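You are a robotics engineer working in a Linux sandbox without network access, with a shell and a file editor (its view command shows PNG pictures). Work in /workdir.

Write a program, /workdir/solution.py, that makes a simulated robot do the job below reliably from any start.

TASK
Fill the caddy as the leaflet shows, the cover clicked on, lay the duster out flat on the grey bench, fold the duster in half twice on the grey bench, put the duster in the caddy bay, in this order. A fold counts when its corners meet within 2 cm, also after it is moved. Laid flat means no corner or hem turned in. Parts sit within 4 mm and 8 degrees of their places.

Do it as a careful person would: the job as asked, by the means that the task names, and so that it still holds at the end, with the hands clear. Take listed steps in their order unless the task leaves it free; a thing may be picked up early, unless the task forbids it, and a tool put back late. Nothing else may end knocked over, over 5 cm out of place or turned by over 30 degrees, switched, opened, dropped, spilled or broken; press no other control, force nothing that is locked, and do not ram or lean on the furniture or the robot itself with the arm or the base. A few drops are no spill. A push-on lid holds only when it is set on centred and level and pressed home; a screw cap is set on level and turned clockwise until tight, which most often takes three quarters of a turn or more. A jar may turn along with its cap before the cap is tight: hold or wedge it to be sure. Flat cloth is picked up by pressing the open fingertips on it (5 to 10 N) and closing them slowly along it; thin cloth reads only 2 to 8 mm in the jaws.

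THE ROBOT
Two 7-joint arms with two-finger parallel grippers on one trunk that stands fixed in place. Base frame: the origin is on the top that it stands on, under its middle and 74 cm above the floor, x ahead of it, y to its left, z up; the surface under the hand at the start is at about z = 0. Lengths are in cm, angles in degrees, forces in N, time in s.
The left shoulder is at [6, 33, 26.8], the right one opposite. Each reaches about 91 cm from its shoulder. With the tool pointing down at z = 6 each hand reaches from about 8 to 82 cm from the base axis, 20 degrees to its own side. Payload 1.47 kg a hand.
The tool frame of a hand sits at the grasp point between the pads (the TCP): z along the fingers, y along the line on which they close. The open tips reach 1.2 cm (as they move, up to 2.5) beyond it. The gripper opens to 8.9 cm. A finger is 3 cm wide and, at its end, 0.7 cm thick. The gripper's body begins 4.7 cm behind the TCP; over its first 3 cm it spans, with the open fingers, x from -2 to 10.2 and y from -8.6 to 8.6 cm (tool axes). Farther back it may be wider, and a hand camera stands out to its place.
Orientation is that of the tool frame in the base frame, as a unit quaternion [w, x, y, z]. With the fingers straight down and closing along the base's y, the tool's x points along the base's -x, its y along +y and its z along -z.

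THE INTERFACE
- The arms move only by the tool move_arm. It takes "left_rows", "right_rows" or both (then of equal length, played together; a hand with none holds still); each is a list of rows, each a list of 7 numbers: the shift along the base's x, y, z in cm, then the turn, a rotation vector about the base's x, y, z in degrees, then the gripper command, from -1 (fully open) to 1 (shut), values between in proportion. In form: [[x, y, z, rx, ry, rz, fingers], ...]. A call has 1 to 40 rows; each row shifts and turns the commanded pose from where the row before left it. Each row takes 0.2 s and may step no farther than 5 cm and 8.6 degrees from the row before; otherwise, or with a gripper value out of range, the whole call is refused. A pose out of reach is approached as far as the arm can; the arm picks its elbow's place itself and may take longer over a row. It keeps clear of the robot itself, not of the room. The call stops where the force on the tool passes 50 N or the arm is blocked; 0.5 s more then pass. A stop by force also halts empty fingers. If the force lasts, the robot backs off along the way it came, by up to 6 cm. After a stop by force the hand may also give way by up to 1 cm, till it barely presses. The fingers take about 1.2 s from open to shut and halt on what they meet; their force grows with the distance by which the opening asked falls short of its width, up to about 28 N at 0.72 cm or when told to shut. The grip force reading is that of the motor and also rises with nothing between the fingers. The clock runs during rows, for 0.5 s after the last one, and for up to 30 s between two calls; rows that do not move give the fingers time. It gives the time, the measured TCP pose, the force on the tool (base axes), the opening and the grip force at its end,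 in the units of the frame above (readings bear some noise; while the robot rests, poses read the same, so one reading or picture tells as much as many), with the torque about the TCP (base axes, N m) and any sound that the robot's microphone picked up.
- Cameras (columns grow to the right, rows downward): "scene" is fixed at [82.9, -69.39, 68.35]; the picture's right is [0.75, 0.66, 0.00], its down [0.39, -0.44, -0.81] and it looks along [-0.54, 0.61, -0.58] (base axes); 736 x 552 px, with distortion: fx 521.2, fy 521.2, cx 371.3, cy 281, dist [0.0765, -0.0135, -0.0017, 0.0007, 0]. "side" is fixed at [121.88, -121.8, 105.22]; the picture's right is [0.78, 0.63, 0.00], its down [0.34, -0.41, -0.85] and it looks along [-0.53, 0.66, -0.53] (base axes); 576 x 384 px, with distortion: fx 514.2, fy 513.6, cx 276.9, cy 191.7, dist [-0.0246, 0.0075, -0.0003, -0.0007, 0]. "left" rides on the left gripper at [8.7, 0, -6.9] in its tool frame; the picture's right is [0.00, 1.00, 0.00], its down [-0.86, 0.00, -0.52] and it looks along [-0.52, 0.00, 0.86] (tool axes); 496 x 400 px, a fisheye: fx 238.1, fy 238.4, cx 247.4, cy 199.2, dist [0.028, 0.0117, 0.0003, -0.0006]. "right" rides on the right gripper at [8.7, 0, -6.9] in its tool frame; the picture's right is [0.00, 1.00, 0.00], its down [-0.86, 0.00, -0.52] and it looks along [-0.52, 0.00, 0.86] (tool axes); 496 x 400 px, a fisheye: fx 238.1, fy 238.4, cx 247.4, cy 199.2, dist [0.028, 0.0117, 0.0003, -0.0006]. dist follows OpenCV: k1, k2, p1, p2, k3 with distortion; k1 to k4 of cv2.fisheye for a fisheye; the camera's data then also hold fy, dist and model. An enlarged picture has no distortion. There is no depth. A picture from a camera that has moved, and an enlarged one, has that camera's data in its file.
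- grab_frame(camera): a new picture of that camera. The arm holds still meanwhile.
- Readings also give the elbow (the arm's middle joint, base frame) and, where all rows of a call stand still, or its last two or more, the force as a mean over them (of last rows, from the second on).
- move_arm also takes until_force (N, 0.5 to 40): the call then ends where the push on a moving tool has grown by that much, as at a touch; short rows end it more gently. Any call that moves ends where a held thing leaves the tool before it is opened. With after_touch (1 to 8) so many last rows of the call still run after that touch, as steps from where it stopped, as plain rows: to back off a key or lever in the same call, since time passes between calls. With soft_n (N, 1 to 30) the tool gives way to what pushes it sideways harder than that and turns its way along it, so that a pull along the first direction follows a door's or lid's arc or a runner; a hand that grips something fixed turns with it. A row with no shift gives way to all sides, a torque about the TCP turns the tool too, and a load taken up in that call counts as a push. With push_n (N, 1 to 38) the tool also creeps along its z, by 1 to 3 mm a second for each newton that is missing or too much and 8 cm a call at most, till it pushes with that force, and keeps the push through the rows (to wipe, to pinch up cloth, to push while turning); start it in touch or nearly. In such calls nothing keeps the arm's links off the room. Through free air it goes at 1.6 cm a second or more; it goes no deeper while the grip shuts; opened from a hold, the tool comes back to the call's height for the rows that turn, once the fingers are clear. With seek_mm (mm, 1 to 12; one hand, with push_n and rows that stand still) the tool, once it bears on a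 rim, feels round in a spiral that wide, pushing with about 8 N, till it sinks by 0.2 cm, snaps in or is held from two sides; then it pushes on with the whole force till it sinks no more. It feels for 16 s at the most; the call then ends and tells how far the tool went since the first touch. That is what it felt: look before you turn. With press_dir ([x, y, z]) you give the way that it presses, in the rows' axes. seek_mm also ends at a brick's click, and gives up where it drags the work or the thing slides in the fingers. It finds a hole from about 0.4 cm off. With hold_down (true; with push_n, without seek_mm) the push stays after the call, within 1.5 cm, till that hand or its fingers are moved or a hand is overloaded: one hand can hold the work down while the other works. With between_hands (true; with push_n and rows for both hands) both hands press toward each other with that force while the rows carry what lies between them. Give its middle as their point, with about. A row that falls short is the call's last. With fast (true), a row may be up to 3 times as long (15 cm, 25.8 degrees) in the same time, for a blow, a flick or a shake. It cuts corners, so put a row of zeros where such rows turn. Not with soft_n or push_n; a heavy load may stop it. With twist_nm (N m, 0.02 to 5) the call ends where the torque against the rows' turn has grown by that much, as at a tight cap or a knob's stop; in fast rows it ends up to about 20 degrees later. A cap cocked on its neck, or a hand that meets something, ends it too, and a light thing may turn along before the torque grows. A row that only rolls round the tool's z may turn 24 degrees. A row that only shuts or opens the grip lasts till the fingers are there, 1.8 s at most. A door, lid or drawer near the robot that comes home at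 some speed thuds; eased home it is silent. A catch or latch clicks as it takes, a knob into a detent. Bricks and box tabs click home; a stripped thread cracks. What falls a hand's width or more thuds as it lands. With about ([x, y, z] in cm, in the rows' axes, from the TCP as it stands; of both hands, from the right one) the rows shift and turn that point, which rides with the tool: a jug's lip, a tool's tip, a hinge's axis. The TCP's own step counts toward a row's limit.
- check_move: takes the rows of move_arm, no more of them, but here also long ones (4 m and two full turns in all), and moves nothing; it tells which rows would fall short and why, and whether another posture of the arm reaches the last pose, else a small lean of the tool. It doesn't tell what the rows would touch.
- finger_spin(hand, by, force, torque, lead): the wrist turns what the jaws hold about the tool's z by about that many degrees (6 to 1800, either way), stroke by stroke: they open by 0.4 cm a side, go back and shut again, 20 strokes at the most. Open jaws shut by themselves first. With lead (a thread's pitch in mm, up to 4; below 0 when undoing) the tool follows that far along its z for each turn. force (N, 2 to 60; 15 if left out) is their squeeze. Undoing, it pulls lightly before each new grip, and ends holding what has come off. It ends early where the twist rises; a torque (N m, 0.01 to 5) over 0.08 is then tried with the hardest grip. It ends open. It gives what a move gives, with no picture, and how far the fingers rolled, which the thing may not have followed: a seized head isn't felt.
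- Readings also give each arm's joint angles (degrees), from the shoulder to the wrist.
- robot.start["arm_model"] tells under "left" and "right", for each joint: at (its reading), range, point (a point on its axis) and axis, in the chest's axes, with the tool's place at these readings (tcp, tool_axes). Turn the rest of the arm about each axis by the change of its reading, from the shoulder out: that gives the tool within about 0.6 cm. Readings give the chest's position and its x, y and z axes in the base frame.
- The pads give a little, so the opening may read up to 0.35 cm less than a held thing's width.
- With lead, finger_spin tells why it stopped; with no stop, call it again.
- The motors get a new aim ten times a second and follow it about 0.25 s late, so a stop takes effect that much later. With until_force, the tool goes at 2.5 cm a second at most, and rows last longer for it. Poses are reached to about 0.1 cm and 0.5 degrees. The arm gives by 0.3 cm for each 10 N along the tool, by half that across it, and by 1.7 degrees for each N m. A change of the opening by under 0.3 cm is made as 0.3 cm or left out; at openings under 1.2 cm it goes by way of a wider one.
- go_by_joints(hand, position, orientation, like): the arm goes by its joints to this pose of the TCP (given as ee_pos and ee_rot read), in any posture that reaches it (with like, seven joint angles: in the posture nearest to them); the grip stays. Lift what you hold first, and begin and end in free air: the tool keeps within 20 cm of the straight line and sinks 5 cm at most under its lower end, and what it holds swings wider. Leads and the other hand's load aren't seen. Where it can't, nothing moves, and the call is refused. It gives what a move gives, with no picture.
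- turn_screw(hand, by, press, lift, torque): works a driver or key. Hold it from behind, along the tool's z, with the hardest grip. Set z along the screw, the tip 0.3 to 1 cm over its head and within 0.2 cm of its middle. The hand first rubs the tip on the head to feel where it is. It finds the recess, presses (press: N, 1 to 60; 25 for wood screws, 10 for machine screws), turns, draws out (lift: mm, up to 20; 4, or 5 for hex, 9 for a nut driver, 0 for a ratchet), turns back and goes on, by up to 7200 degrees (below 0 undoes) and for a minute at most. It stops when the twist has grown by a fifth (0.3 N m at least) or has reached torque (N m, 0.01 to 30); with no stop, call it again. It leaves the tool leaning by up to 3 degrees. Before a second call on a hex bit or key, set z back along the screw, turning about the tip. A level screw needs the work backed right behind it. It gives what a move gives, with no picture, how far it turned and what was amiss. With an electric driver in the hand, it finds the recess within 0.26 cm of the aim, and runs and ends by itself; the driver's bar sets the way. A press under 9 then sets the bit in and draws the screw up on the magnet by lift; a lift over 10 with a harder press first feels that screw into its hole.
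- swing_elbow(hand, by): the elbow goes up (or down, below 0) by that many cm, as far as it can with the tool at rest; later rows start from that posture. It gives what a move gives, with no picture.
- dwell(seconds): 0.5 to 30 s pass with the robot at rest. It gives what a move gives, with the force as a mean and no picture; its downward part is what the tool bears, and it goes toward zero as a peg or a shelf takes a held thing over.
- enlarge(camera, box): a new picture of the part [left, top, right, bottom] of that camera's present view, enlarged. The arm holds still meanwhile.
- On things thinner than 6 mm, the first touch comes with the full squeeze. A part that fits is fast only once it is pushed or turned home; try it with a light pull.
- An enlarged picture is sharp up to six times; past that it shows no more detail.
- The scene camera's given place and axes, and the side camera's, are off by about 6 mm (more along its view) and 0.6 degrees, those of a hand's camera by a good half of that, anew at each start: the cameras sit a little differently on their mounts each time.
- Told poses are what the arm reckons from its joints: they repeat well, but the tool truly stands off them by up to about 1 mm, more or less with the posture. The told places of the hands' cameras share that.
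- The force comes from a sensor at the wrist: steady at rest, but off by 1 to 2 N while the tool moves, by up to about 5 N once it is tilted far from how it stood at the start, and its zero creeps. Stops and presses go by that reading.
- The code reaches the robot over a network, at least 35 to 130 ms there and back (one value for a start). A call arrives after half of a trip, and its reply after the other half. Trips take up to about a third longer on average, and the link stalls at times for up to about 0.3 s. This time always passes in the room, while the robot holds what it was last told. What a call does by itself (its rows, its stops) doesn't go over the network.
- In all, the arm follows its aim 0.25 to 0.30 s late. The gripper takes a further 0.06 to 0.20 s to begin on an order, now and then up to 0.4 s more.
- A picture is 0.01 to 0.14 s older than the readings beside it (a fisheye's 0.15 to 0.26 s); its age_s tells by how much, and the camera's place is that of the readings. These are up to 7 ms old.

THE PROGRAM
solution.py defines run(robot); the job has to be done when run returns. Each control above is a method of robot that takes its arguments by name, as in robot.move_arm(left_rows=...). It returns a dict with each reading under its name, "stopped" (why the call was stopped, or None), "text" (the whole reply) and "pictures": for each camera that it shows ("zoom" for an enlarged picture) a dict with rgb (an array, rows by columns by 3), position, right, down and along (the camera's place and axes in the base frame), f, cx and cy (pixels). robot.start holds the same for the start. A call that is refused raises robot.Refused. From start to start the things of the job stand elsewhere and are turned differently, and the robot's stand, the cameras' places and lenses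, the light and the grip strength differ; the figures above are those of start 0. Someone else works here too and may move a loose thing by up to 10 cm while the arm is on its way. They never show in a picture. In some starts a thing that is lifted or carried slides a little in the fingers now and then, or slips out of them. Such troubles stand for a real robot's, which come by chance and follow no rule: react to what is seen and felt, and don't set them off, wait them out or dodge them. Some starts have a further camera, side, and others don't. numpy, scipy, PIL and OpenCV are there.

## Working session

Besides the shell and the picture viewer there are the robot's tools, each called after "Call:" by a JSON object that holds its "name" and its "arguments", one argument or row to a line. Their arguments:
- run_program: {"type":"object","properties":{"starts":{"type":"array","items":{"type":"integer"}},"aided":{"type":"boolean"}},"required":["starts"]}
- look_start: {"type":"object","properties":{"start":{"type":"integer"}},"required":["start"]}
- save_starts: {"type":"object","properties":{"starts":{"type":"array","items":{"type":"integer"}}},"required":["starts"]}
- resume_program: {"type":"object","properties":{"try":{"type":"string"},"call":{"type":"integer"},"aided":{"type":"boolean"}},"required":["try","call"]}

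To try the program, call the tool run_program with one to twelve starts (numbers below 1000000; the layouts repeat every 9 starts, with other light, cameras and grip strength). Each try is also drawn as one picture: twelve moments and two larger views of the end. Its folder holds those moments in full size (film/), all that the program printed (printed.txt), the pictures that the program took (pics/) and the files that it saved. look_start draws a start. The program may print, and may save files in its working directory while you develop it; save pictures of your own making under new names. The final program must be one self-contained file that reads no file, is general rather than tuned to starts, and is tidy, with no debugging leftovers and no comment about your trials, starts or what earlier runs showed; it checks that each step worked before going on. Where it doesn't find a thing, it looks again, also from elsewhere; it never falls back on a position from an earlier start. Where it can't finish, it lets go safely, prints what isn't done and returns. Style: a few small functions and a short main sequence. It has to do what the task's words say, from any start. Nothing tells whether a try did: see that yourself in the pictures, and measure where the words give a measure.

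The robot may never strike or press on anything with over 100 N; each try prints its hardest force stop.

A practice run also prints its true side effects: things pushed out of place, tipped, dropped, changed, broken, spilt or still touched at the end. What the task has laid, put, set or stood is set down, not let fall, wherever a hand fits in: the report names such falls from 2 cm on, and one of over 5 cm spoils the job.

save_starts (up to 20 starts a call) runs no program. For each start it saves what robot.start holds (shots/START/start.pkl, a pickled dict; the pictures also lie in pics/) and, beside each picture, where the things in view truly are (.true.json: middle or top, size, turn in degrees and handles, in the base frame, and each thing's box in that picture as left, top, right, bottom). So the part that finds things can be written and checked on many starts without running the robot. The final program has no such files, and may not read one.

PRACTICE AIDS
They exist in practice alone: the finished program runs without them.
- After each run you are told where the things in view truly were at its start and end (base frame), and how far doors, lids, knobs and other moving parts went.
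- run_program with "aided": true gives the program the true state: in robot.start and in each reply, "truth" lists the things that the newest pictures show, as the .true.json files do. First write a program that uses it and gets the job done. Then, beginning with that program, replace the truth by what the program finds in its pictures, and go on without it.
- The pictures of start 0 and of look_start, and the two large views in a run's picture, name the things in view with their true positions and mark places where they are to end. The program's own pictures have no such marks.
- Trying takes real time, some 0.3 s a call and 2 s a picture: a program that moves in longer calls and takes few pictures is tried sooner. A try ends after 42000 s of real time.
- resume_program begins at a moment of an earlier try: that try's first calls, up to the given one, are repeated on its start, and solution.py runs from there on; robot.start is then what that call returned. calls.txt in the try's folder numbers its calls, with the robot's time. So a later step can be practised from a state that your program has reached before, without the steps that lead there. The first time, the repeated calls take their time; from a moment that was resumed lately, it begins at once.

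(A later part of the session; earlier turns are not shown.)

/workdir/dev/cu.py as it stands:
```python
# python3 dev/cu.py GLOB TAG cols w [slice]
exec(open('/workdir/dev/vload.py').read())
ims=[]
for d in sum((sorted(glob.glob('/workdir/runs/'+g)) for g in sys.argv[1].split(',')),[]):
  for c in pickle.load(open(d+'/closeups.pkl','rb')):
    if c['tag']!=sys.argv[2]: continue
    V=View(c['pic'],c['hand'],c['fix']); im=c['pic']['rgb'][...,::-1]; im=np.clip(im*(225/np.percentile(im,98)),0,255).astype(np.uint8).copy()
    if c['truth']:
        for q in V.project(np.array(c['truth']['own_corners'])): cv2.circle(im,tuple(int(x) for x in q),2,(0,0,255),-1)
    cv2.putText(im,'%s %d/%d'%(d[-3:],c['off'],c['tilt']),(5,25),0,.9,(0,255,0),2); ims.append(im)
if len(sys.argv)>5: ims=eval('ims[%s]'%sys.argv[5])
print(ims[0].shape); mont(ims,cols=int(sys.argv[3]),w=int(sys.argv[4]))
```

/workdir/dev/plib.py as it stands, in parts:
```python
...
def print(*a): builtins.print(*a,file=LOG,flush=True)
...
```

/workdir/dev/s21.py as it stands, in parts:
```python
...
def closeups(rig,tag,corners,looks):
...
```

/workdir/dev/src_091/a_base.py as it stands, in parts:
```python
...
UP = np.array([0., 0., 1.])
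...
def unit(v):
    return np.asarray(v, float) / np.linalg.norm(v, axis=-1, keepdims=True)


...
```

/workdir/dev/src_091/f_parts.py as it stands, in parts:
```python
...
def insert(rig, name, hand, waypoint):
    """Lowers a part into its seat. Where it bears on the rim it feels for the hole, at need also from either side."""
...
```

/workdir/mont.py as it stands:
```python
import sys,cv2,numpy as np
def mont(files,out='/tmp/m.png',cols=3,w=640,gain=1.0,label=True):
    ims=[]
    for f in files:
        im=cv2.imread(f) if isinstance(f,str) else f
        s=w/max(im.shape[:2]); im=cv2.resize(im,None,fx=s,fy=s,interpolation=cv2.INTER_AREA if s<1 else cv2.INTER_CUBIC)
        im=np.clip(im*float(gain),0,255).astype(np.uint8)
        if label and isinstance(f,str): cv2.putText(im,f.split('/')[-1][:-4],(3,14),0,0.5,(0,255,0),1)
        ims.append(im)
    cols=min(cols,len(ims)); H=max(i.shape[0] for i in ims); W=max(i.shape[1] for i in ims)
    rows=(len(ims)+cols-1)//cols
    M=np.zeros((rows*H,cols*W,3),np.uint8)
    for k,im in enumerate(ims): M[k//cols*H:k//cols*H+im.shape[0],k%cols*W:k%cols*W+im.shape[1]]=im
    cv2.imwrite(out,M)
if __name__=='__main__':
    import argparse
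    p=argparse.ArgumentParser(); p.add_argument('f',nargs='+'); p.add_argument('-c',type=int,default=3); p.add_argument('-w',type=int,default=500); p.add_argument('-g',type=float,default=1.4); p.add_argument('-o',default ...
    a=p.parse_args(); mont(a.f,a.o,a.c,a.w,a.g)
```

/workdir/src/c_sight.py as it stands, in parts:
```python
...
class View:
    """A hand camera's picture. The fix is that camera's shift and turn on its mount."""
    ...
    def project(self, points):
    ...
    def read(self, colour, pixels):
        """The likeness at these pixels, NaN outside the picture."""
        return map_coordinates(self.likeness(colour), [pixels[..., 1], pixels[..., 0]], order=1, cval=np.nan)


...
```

```bash
cd /workdir && cat dev/vload.py dev/f2p.py; python3 dev/ev4.py '099*' '092*' | sed -E 's/  CA/\n CA/g; s/ 3D [0-9.]+//g'
```

```text
import pickle,glob,sys,time
sys.path.insert(0,'/workdir')
from mont import mont
for f in sorted(glob.glob('/workdir/src/*.py')): exec(open(f).read())
np.set_printoptions(precision=2,suppress=True,linewidth=200)
def data():
    for f in sorted(glob.glob('/workdir/runs/036*/views.pkl')): yield f.split('/')[-2][-2:],pickle.load(open(f,'rb'))
exec(open('/workdir/dev/vload.py').read())
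for d in sum((sorted(glob.glob('/workdir/runs/'+g)) for g in sys.argv[1].split(',')),[]):
  E=pickle.load(open(d+'/events.pkl','rb'))
  for j,e in enumerate(E):
    if e['kind']=='pinch' and e['layers']==2:
        (h,p),=e['stroke'].items(); ah=unit(at_height(p[7][0]-p[2][0],0)); side=np.cross(UP,ah)
        see=next((x for x in E[j:] if x['kind']=='see'),None); c=np.array(see['truth']['own_corners']); mx=np.linalg.norm(c[:,None,:2]-c[:,:2],axis=2).max()
        u=[x['r'] for x in E[:j+1] if x['kind']=='lay' and len(x['stroke'])==2][-1]
        c0=np.array(e['truth']['own_corners']); tips=p[2][0]+tip_length(p[2][2])*p[2][1][:,2]-ah*p[2][2]/2; k=np.argsort(c0@ah)[:2]; k=k[np.argsort(c0[k,2])]
        print(d[-12:],'#',e['n'],h,'ahead %.0f'%bearing(ah),'cam.u %.1f'%(p[2][1][:,0]@u),'tilt %.0f %.0f'%tuple(np.degrees(np.arcsin(-p[i][1][:,2]@u)) for i in (2,7)),'w %.2f'%e['w'][h],'bite',(tips-c0[k])@ah,'z %.2f'%e['pose'][h][0][2],'MAX %.1f'%mx)

213 A 0.4,0.5 F1  0.3,-0.0  0.5, 0.2  F2  0.4, 0.1|  0.6, 0.4|  0.4,-1.0| MAX 1.4 z0.3,0.8,1.4,2.3 w1.1
 CA  0.7, 0.2|  1.1, 0.3|  1.0,-1.4| MAX 1.7 z0.9,1.4,1.9,2.8 w2.1 o0.26
 CA  0.7, 0.0|  1.0, 0.0|  1.2,-1.1| MAX 1.6 z0.8,1.3,1.9,3.7 w2.1 o0.26
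214 A 0.4,0.5 F1  0.0, 0.4  1.0, 0.4  F2  0.0, 0.3| -0.1, 1.2| -0.7,-0.5| MAX 1.8 z0.4,0.9,1.4,2.7 w1.0
 CA  0.3, 0.4|  0.6, 0.9|  0.1,-1.0| MAX 2.0 z0.9,1.4,1.9,3.1 w2.1 o0.27
 CA  0.3, 0.2|  0.4, 0.2|  0.1,-0.9| MAX 1.1 z0.9,1.4,1.9,3.9 w2.1 o0.25
215 A 0.5,0.7 F1  0.3,-0.0  0.3, 0.1  F2  0.2, 0.1|  0.0, 0.9| -0.1,-0.8| MAX 1.7 z0.3,0.8,1.2,2.1 w1.1
 CA  0.3, 0.1| -0.1, 0.8|  0.0,-0.9| MAX 1.7 z0.9,1.4,1.6,2.6 w2.0 o0.25
 CA  0.2, 0.0| -0.3, 0.1|  0.7,-0.8| MAX 1.3 z0.9,1.3,1.8,3.3 w2.0 o0.24
216 B 0.4,0.4 F1  1.0,-0.3  0.7,-0.3  F2  1.0,-0.3|  0.0, 0.9| -0.0,-1.0| MAX 1.9 z0.3,1.0,1.4,2.0 w0.8
 CA  0.9,-0.9| -0.0, 0.2|  0.2,-1.3| MAX 1.5 z0.9,1.7,2.0,3.0 w1.9 o0.25
 CA  1.0,-0.2|  0.2, 0.8|  0.6,-0.7| MAX 1.5 z1.0,1.7,3.2,3.3 w1.9 o0.25
217 B 0.4,0.4 F1  0.7,-0.1  1.4,-0.2  F2  0.7,-0.1|  0.2, 0.8| -5.3,-11.1| MAX 13.1 z0.3,1.0,1.4,2.6 w0.9
 CA -0.2,-0.0|  0.9, 0.4|  0.6,-1.2| MAX 1.7 z0.9,1.6,1.6,2.9 w1.8 o0.25
 CA -0.1,-0.0|  1.6, 0.9|  1.5,-0.4| MAX 1.9 z0.9,1.8,2.9,3.6 w1.8 o0.25
 CA -0.2,-0.0|  1.6, 1.0|  1.5,-0.4| MAX 2.0 z0.9,1.6,3.1,3.1 w1.8 o0.25
218 A 0.4,0.4 F1  0.8,-0.1  0.8,-0.2  F2  0.8,-0.1| -0.3, 1.1|  0.3,-2.7| MAX 3.8 z0.3,0.9,1.0,2.1 w0.8
 CA  1.2,-0.2|  0.8, 0.7|  1.2,-2.6| MAX 3.3 z0.9,1.4,1.7,2.6 w2.1 o0.26
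 CA  1.2,-0.0|  0.7, 0.0|  1.3,-2.3| MAX 2.6 z0.9,1.3,1.9,3.2 w2.1 o0.26
219 B 0.4,0.6 F1  0.4,-0.4  0.6,-0.4  F2  0.4,-0.3| -0.3, 0.8| -0.4,-1.6| MAX 2.4 z0.3,1.0,1.4,2.3 w0.9
 CA  0.2,-0.3| -0.1, 1.0|  0.0,-1.6| MAX 2.5 z0.9,1.5,1.9,2.7 w2.3 o0.26
 CA  0.0,-0.3| -0.8, 0.3|  0.8,-1.4| MAX 2.3 z1.0,2.5,2.7,3.6 w2.3 o0.25
220 A 0.4,0.4 F1  0.4, 0.2  0.8, 0.2  F2  0.4, 0.2| -0.6, 1.5| -1.0,-0.2| MAX 1.7 z0.3,0.8,1.0,2.1 w1.1
 CA  0.8, 0.1|  0.3, 1.1| -0.0,-0.7| MAX 1.9 z0.9,1.4,1.4,2.7 w1.9 o0.26
 CA  0.7, 0.2|  0.1, 0.5|  0.1,-0.7| MAX 1.2 z0.9,1.4,1.1,3.1 w1.9 o0.25
221 B 0.4,0.5 F1  0.7, 0.0  0.2, 0.0  F2  0.7,-0.1| -0.1, 0.7|  0.0,-0.9| MAX 1.6 z0.3,1.0,1.5,2.4 w1.1
 CA -0.1, 0.2| -0.4, 1.0| -0.2,-0.9| MAX 1.9 z1.0,1.6,2.0,3.0 w2.0 o0.26
 CA  0.0, 0.0| -0.4,-0.0| -0.1,-1.2| MAX 1.2 z1.0,1.5,2.1,3.9 w2.0 o0.26
222 A 0.5,0.4 F1  0.4, 0.3  0.8, 0.5  F2  0.3, 0.4|  0.3, 1.1| -0.0,-0.4| MAX 1.5 z0.3,0.9,1.3,2.2 w1.0
 CA  0.4, 0.3|  0.3, 1.1| -0.1,-0.7| MAX 1.9 z0.9,1.5,1.8,2.8 w2.2 o0.27
 CA  0.3, 0.1| -0.2, 0.1|  0.1,-0.8| MAX 0.9 z0.9,1.5,2.0,3.7 w2.2 o0.26
223 B 0.5,0.4 F1  0.6,-0.2  0.8,-0.2  F2  0.7,-0.2| -0.3, 1.1| -0.5,-0.8| MAX 1.9 z0.3,0.9,1.5,2.0 w0.9
 CA -0.2,-0.1| -0.2, 1.2|  0.1,-1.1| MAX 2.3 z0.9,1.5,1.8,2.8 w1.9 o0.25
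 CA -0.1,-0.4| -0.3, 0.1|  0.3,-1.4| MAX 1.6 z0.9,1.5,1.7,3.4 w1.9 o0.25
224 A 0.4,0.5 F1 -0.2, 0.2  0.9, 0.2  F2 -0.1, 0.2|  0.1, 1.2| -0.4,-0.6| MAX 1.8 z0.3,0.8,1.2,2.1 w1.0
 CA  0.3, 0.4|  0.5, 1.1|  0.3,-0.8| MAX 1.9 z0.9,1.4,1.8,2.7 w2.0 o0.27
 CA  0.1, 0.3| -0.0, 0.3|  0.5,-0.8| MAX 1.2 z0.9,1.3,1.9,3.5 w2.0 o0.26
225 B 0.4,0.4 F1  0.7,-0.3  0.4,-0.3  F2  0.8,-0.3| -0.3, 0.9| -0.5,-1.7| MAX 2.5 z0.3,1.1,1.4,2.5 w1.0
 CA -0.2,-0.1| -0.5, 1.1| -0.8,-1.3| MAX 2.4 z1.2,1.8,1.9,3.2 w1.8 o0.26
 CA -0.2,-0.1| -0.9, 0.3| -0.6,-1.4| MAX 1.7 z1.3,1.9,2.0,3.7 w1.8 o0.26
226 A 0.4,0.5 F1  0.5, 0.3  0.8, 0.3  F2  0.5, 0.4|  0.2, 0.9|  0.1,-0.8| MAX 1.7 z0.3,0.8,1.3,2.4 w0.9
 CA  1.0, 0.7|  1.3, 0.7|  1.1,-1.3| MAX 2.0 z0.9,1.2,1.7,2.5 w2.2 o0.26
 CA  1.2, 0.1|  1.3, 0.1|  1.5,-1.0| MAX 1.8 z0.8,1.2,1.9,3.6 w2.2 o0.24
227 A 0.5,0.4 F1  0.6, 0.1  0.5, 0.0  F2  0.7, 0.1|  0.3, 0.7|  0.0,-1.0| MAX 1.8 z0.3,0.8,1.6,2.4 w1.0
 CA  0.4, 0.3|  1.0, 0.5|  0.8,-0.9| MAX 1.4 z0.9,1.4,1.9,2.8 w1.8 o0.26
 CA  0.3, 0.2|  0.8, 0.1|  1.0,-0.5| MAX 1.1 z0.9,1.3,1.9,3.4 w1.8 o0.25
228 B 0.4,0.4 F1  0.5,-0.4  0.4,-0.1  F2  0.5,-0.4|  0.5, 0.2| -9.4,-11.4| MAX 15.3 z0.3,1.0,1.9,2.6 w0.8
228 B 0.4,0.4 F1  0.8,-0.2  0.6,-0.1  F2  0.9,-0.2|  0.4, 1.3|  0.3,-0.7| MAX 2.0 z0.3,0.7,1.1,2.0 w0.9
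 CA  0.1, 0.0| -0.3, 1.4| -0.0,-0.6| MAX 2.1 z0.9,1.5,1.8,2.6 w1.9 o0.27
 CA  0.1, 0.0| -0.9, 0.3|  0.0,-0.6| MAX 1.3 z0.9,1.5,1.9,3.2 w1.9 o0.25
229 A 0.4,0.4 F1  0.1, 0.3  0.7, 0.4  F2  0.2, 0.3| -0.1, 1.2| -0.6,-0.5| MAX 1.8 z0.3,0.8,1.3,2.2 w1.0
 CA  0.2, 0.5|  0.1, 1.0|  0.4,-1.0| MAX 2.0 z0.9,1.4,1.9,2.8 w2.1 o0.25
 CA  0.2, 0.3| -0.0, 0.3|  0.4,-0.8| MAX 1.2 z0.9,1.3,1.9,3.6 w2.1 o0.24
230 A 0.4,0.4 F1  0.2, 0.2  0.4, 0.3  F2  0.3, 0.2|  0.4, 0.8|  0.3,-0.8| MAX 1.6 z0.3,0.8,1.4,2.2 w0.9
 CA  0.4, 0.5|  0.6, 0.8|  0.5,-1.3| MAX 2.1 z0.9,1.4,1.9,2.7 w2.2 o0.26
 CA  0.4, 0.0|  0.5, 0.0|  0.6,-1.3| MAX 1.4 z0.9,1.4,1.9,3.5 w2.2 o0.24
231 B 0.4,0.4 F1  1.1,-0.5  0.1,-0.5  F2  1.1,-0.6|  0.3, 0.9|  0.6,-2.0| MAX 2.9 z0.3,1.1,1.6,2.3 w1.0
231 B 0.4,0.5 F1  1.0,-0.3  0.3,-0.3  F2  1.0,-0.3|  0.5, 0.9|  1.0,-1.5| MAX 2.5 z0.3,0.8,1.4,2.3 w0.8
 CA  1.4,-0.7|  1.8, 0.3|  2.5,-2.9| MAX 3.8 z0.9,0.9,1.1,1.7 w2.0 o0.26
 CA  1.5,-0.1|  1.9,-0.0|  3.0,-2.1| MAX 3.7 z0.9,0.9,1.3,2.4 w2.0 o0.26
233 A 0.5,0.5 F1  0.5, 0.2  1.1, 0.1  F2  0.5, 0.2|  0.2, 1.0| -0.7,-0.8| MAX 2.0 z0.3,0.9,1.2,2.1 w1.1
 CA  1.5, 0.2|  1.3, 0.7|  0.0,-0.4| MAX 1.6 z0.9,1.5,1.9,2.7 w1.9 o0.26
 CA  1.4, 0.3|  1.0, 0.3|  0.2,-0.5| MAX 1.4 z0.8,1.1,1.8,3.2 w1.9 o0.26
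236 A 0.5,0.5 F1  0.9, 0.1  0.8,-0.1  F2  0.9, 0.1|  0.8, 0.5|  0.3,-1.5| MAX 2.0 z0.3,0.8,1.8,2.7 w0.9
 CA  0.5, 0.5|  0.5, 0.7|  0.5,-1.5| MAX 2.2 z0.9,1.5,2.4,3.1 w1.9 o0.26
 CA  0.1, 0.0| -0.2, 0.4|  0.4,-1.2| MAX 1.7 z0.9,1.5,3.1,3.3 w1.9 o0.24
237 B 0.4,0.4 F1  0.7,-0.4  0.3,-0.0  F2  0.6,-0.4|  0.5, 1.3|  0.8,-0.4| MAX 1.8 z0.3,0.9,1.2,2.3 w1.1
 CA  0.4,-0.4|  0.8, 0.7|  1.4,-1.5| MAX 2.2 z0.9,1.3,1.4,2.8 w2.0 o0.26
 CA  0.8,-0.5|  0.9,-0.1|  1.7,-1.3| MAX 2.1 z0.9,2.0,2.3,4.0 w2.0 o0.24
245 A 0.4,0.5 F1  2.2, 1.6  1.2, 0.0  F2  2.2, 1.6|  2.0, 2.2|  1.3, 0.5| MAX 3.0 z0.2,1.1,2.4,2.9 w1.0
 CA  1.0, 0.4|  1.4, 0.8|  0.4,-0.5| MAX 1.6 z0.9,1.1,1.5,2.7 w2.0 o0.26
 CA  0.8, 0.1|  1.1, 0.1|  0.6, 0.0| MAX 1.1 z0.8,1.0,1.5,3.4 w2.0 o0.25
246 B 0.4,0.4 F1  1.1,-0.0  0.9,-0.1  F2  1.1,-0.0|  0.4, 0.5| -0.1,-1.2| MAX 1.7 z0.3,1.0,1.5,2.4 w0.9
 CA -0.1, 0.9| -0.4, 1.3| -0.4,-0.6| MAX 1.8 z0.9,1.5,2.0,3.0 w1.9 o0.26
 CA -0.5, 0.5| -0.9, 0.4| -0.3,-0.7| MAX 1.2 z1.0,1.8,2.3,3.9 w1.9 o0.25
```

```bash
cd /workdir && python3 dev/cu.py '099*' pat 4 400 '1::4'
```

```text
(496, 496, 3)
```

View /tmp/m.png

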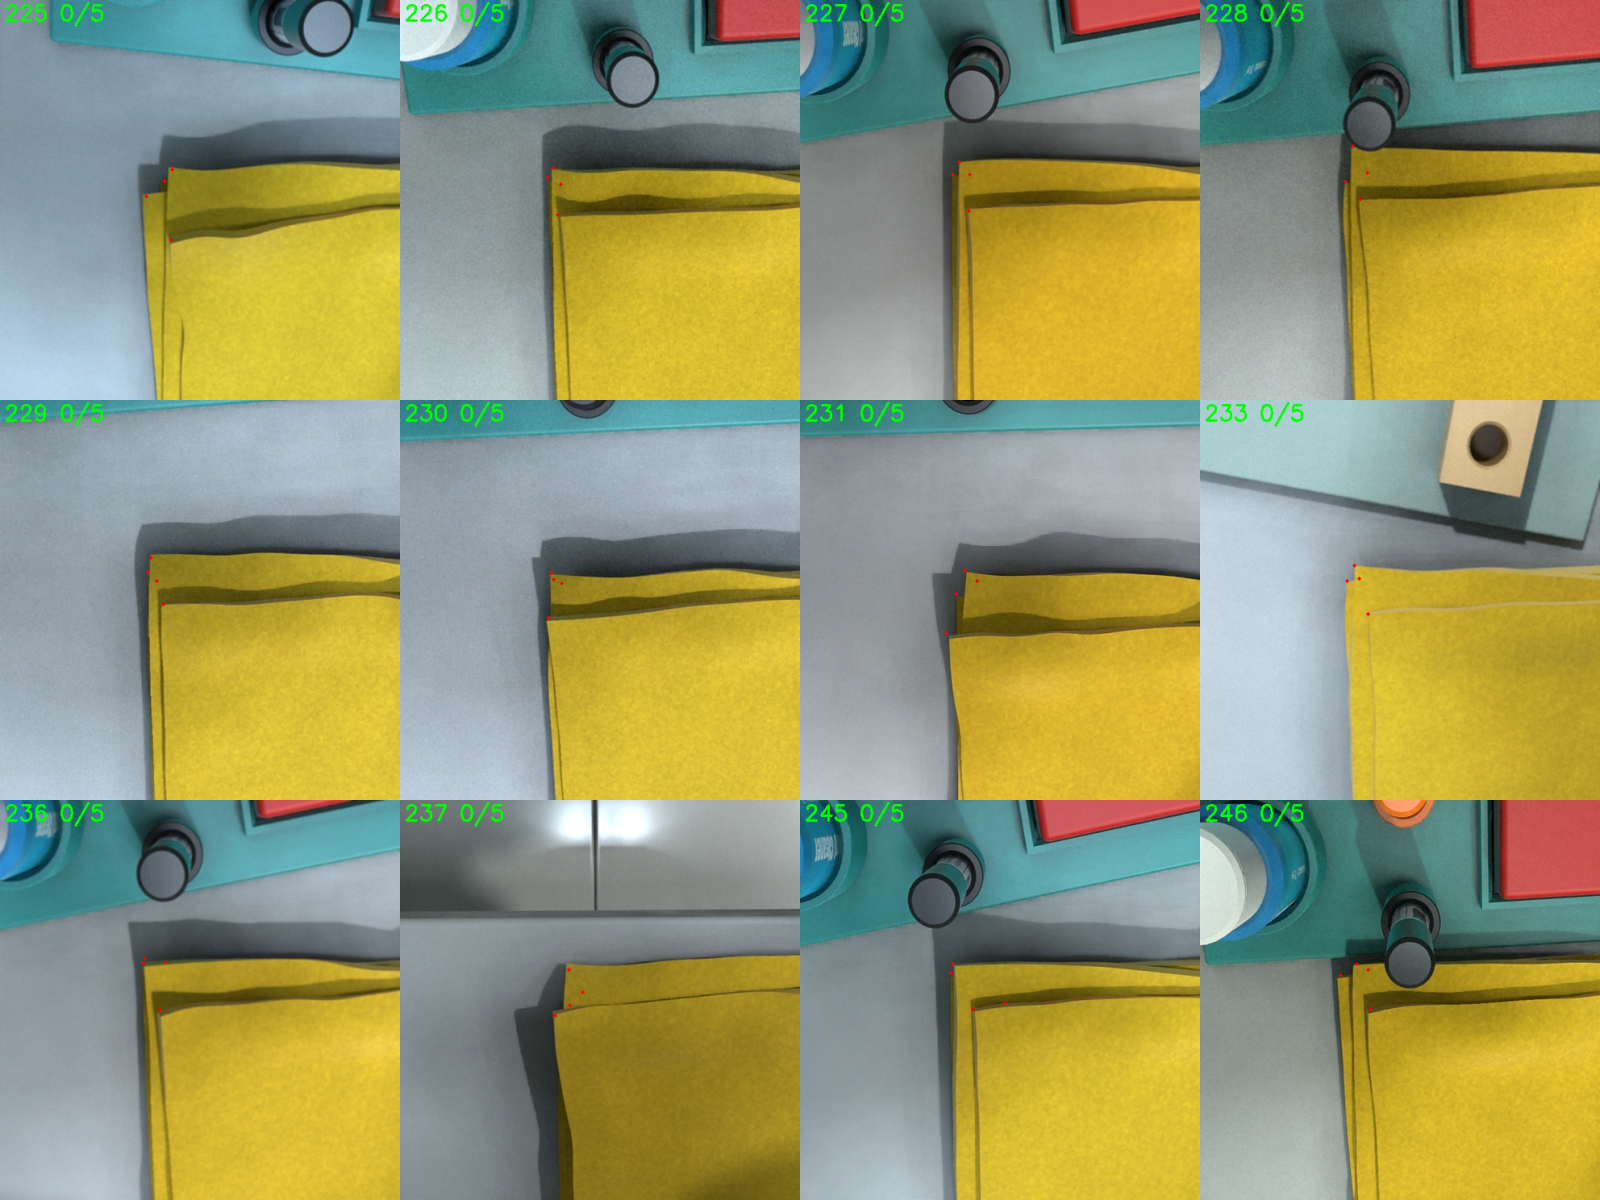

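```bash
cd /workdir && cat > dev/lg.py <<'EOF'
exec(open('/workdir/dev/vload.py').read())
ims=[]
k0=int(sys.argv[1]); mode=sys.argv[2]
for d in sorted(glob.glob('/workdir/runs/099*')):
  C=[c for c in pickle.load(open(d+'/closeups.pkl','rb')) if c['tag']=='pat']
  c=C[k0]; V=View(c['pic'],c['hand'],c['fix']); co=c['corners']
  u,v=unit(co[0]-co[3]),unit(co[0]-co[1])
  if mode=='u': u,v=v,u
  a=np.arange(-7,1,.03); b=np.arange(2,-5,-.03)
  grid=co[0]+2*UP+a[:,None,None]*u+b[:,None]*v; px=V.project(grid)
  yel=V.read('yellow',px); sh=map_coordinates(np.log(V.rgb[...,:2].sum(2)),[px[...,1],px[...,0]],order=1,mode='nearest')
  sl=np.abs(gaussian_filter(sh,(6,1.),order=(0,1)))
  T=np.array(c['truth']['own_corners']); T=T[np.argsort(T[:,2])]
  base=np.median(sl[yel>.9]); print(d[-3:],'base %.4f'%base,(T-T[3])@v)
  im=np.dstack([yel*80,np.clip(sl/base*12,0,255),(sl/base>7)*255]).astype(np.uint8).transpose(1,0,2).copy()
  cv2.putText(im,d[-3:],(5,20),0,.6,(255,255,255),1); ims.append(im)
mont(ims,cols=4,w=350)
EOF
python3 dev/lg.py 1 v
```

```text
225 base 0.0029 [1.84 1.4  2.51 0.  ]
226 base 0.0032 [0.8  1.18 1.69 0.  ]
227 base 0.0028 [1.   1.1  1.73 0.  ]
228 base 0.0034 [0.73 0.44 1.96 0.  ]
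229 base 0.0030 [0.48 0.96 1.57 0.  ]
230 base 0.0031 [0.92 1.21 1.61 0.  ]
231 base 0.0032 [1.67 1.22 2.25 0.  ]
233 base 0.0019 [1.03 1.06 1.74 0.  ]
236 base 0.0027 [1.47 1.51 1.9  0.  ]
237 base 0.0023 [0.51 1.49 0.08 0.  ]
245 base 0.0028 [-0.38  1.1   1.71  0.  ]
246 base 0.0033 [1.19 1.1  1.66 0.  ]
```

View /tmp/m.png

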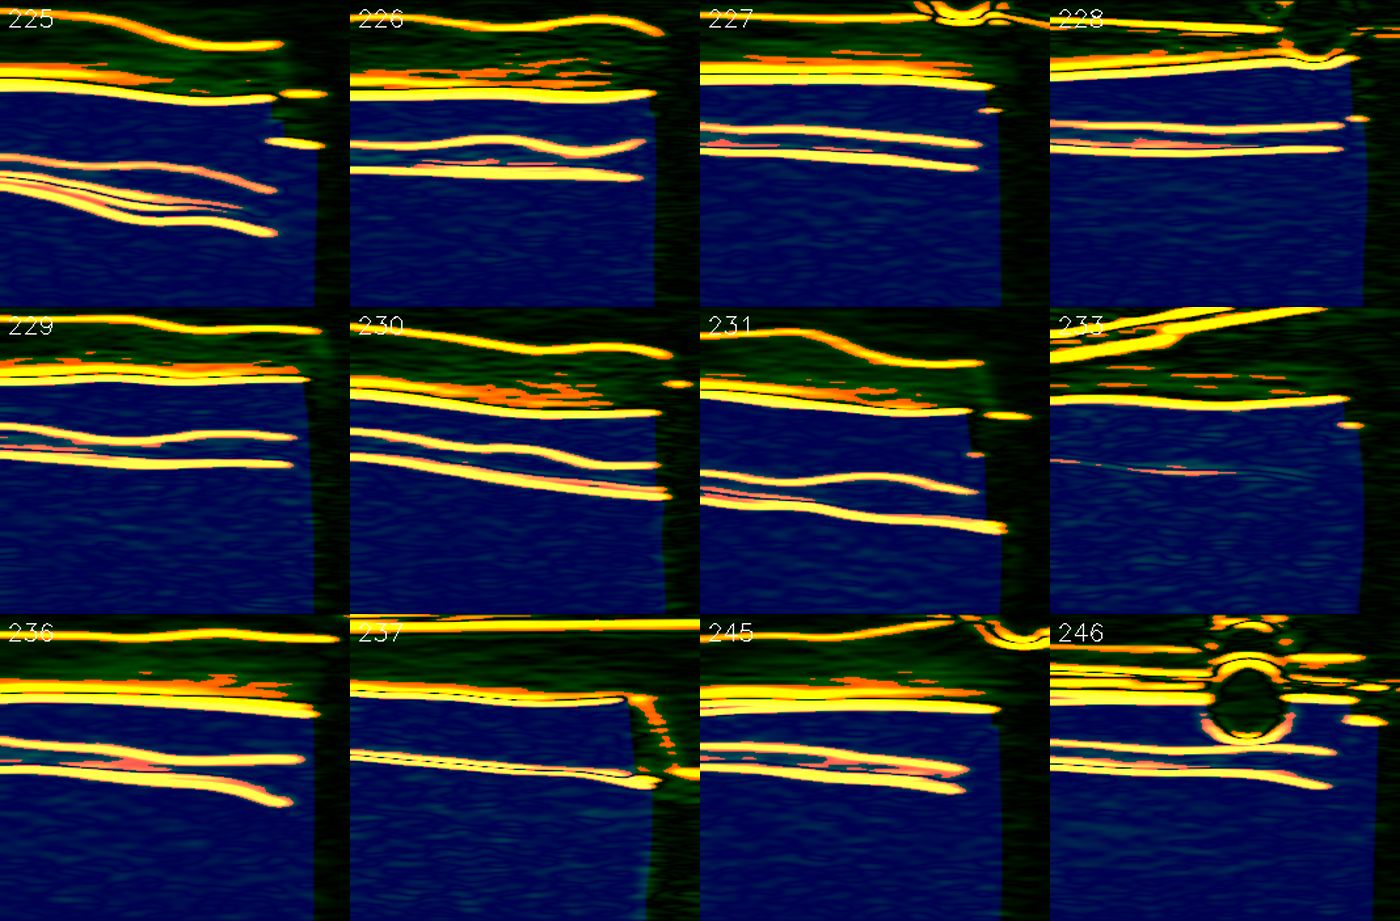

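```bash
cd /workdir && cat > dev/lg2.py <<'EOF'
exec(open('/workdir/dev/vload.py').read())
def meas(V,co,mode,thr,lo,hi):
  u,v=unit(co[0]-co[3]),unit(co[0]-co[1])
  if mode=='u': u,v=v,u
  a=np.arange(lo,hi,.03); b=np.arange(-5,2,.03)
  grid=co[0]+2*UP+a[:,None,None]*u+b[:,None]*v; px=V.project(grid)
  yel=V.read('yellow',px); sh=map_coordinates(np.log(V.rgb[...,:2].sum(2)),[px[...,1],px[...,0]],order=1,mode='nearest')
  sl=np.abs(gaussian_filter(sh,(6,1.),order=(0,1)))
  past=np.cumsum(sl>thr*np.median(sl[yel>.5]),1)>0
  return np.median((past*yel).sum(1))*.03
for d in sorted(glob.glob('/workdir/runs/099*')):
  C=[c for c in pickle.load(open(d+'/closeups.pkl','rb')) if c['tag']=='pat']
  co=C[0]['corners']; T=np.array(C[0]['truth']['own_corners']); T=T[np.argsort(T[:,2])]; u,v=unit(co[0]-co[3]),unit(co[0]-co[1])
  print(d[-3:],'true %.2f'%np.ptp(T@v),*[np.array([meas(View(c['pic'],c['hand'],c['fix']),co,'v',t,-3,-1) for t in (4,5,6)]) for c in C[1:]],' U %.2f'%((T-T[3])@u).max(),np.array([meas(View(c['pic'],c['hand'],c['fix']),co,'u',5,-5,-3) for c in C[1:]]))
EOF
python3 dev/lg2.py
```

```text
225 true 2.51 [2.95 2.92 2.92] [3.22 3.22 3.2 ] [2.53 2.53 2.53]  U 1.11 [1.16 1.86 1.6 ]
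226 true 1.69 [1.9 1.9 1.9] [2.03 2.03 2.  ] [1.77 1.77 1.76]  U 0.46 [0.67 1.31 1.07]
227 true 1.73 [2.03 2.03 2.02] [2.21 2.19 2.18] [1.86 1.85 1.84]  U 0.72 [0.95 1.65 1.37]
228 true 1.96 [2.14 2.14 2.13] [2.34 2.34 2.33] [1.94 1.92 1.92]  U 0.65 [0.95 1.59 1.36]
229 true 1.57 [2.04 2.04 2.04] [2.27 2.26 2.26] [1.68 1.67 1.67]  U 0.67 [0.72 1.35 1.07]
230 true 1.61 [1.85 1.85 1.85] [2.04 2.03 2.02] [1.65 1.61 1.58]  U 0.00 [0.32 0.75 0.57]
231 true 2.25 [2.65 2.63 2.62] [2.86 2.85 2.85] [2.26 2.26 2.26]  U 0.00 [0.16 0.57 0.25]
233 true 1.74 [1.75 1.56 0.13] [1.5  0.16 0.15] [1.6  1.46 1.43]  U 0.95 [1.09 1.72 1.5 ]
236 true 1.90 [2.06 2.05 2.05] [2.26 2.26 2.25] [1.89 1.88 1.87]  U 0.80 [0.89 1.59 1.33]
237 true 1.49 [1.88 1.71 1.71] [2.05 2.01 2.01] [1.43 1.31 1.28]  U 0.00 [0.18 0.65 0.42]
245 true 2.09 [1.96 1.95 1.95] [2.12 2.11 2.1 ] [1.82 1.79 1.79]  U 0.96 [1.21 2.   1.67]
246 true 1.66 [1.19 1.05 1.05] [1.1 1.1 1.1] [1.85 1.79 1.78]  U 1.28 [1.26 1.82 1.62]
```

```bash
cd /workdir; ls runs/099_start246 runs/099_start246/film | head -40; python3 - <<'EOF'
import sys; sys.path.insert(0,'/workdir')
import cv2,glob
from mont import mont
ims=[cv2.imread(sorted(glob.glob('/workdir/runs/099_start%d/film/*'%s))[k]) for s in (245,246,233) for k in (0,7)]
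mont(ims,cols=2,w=700)
EOF
```

```text
runs/099_start246:
calls.txt
closeups.pkl
events.pkl
film
film.png
log.txt
pics
printed.txt
solution.py
views.pkl

runs/099_start246/film:
00_0s.png
01_56s.png
02_94s.png
03_178s.png
04_281s.png
05_430s.png
06_669s.png
07_878s.png
08_1089s.png
09_1339s.png
10_1568s.png
11_1900s.png
```

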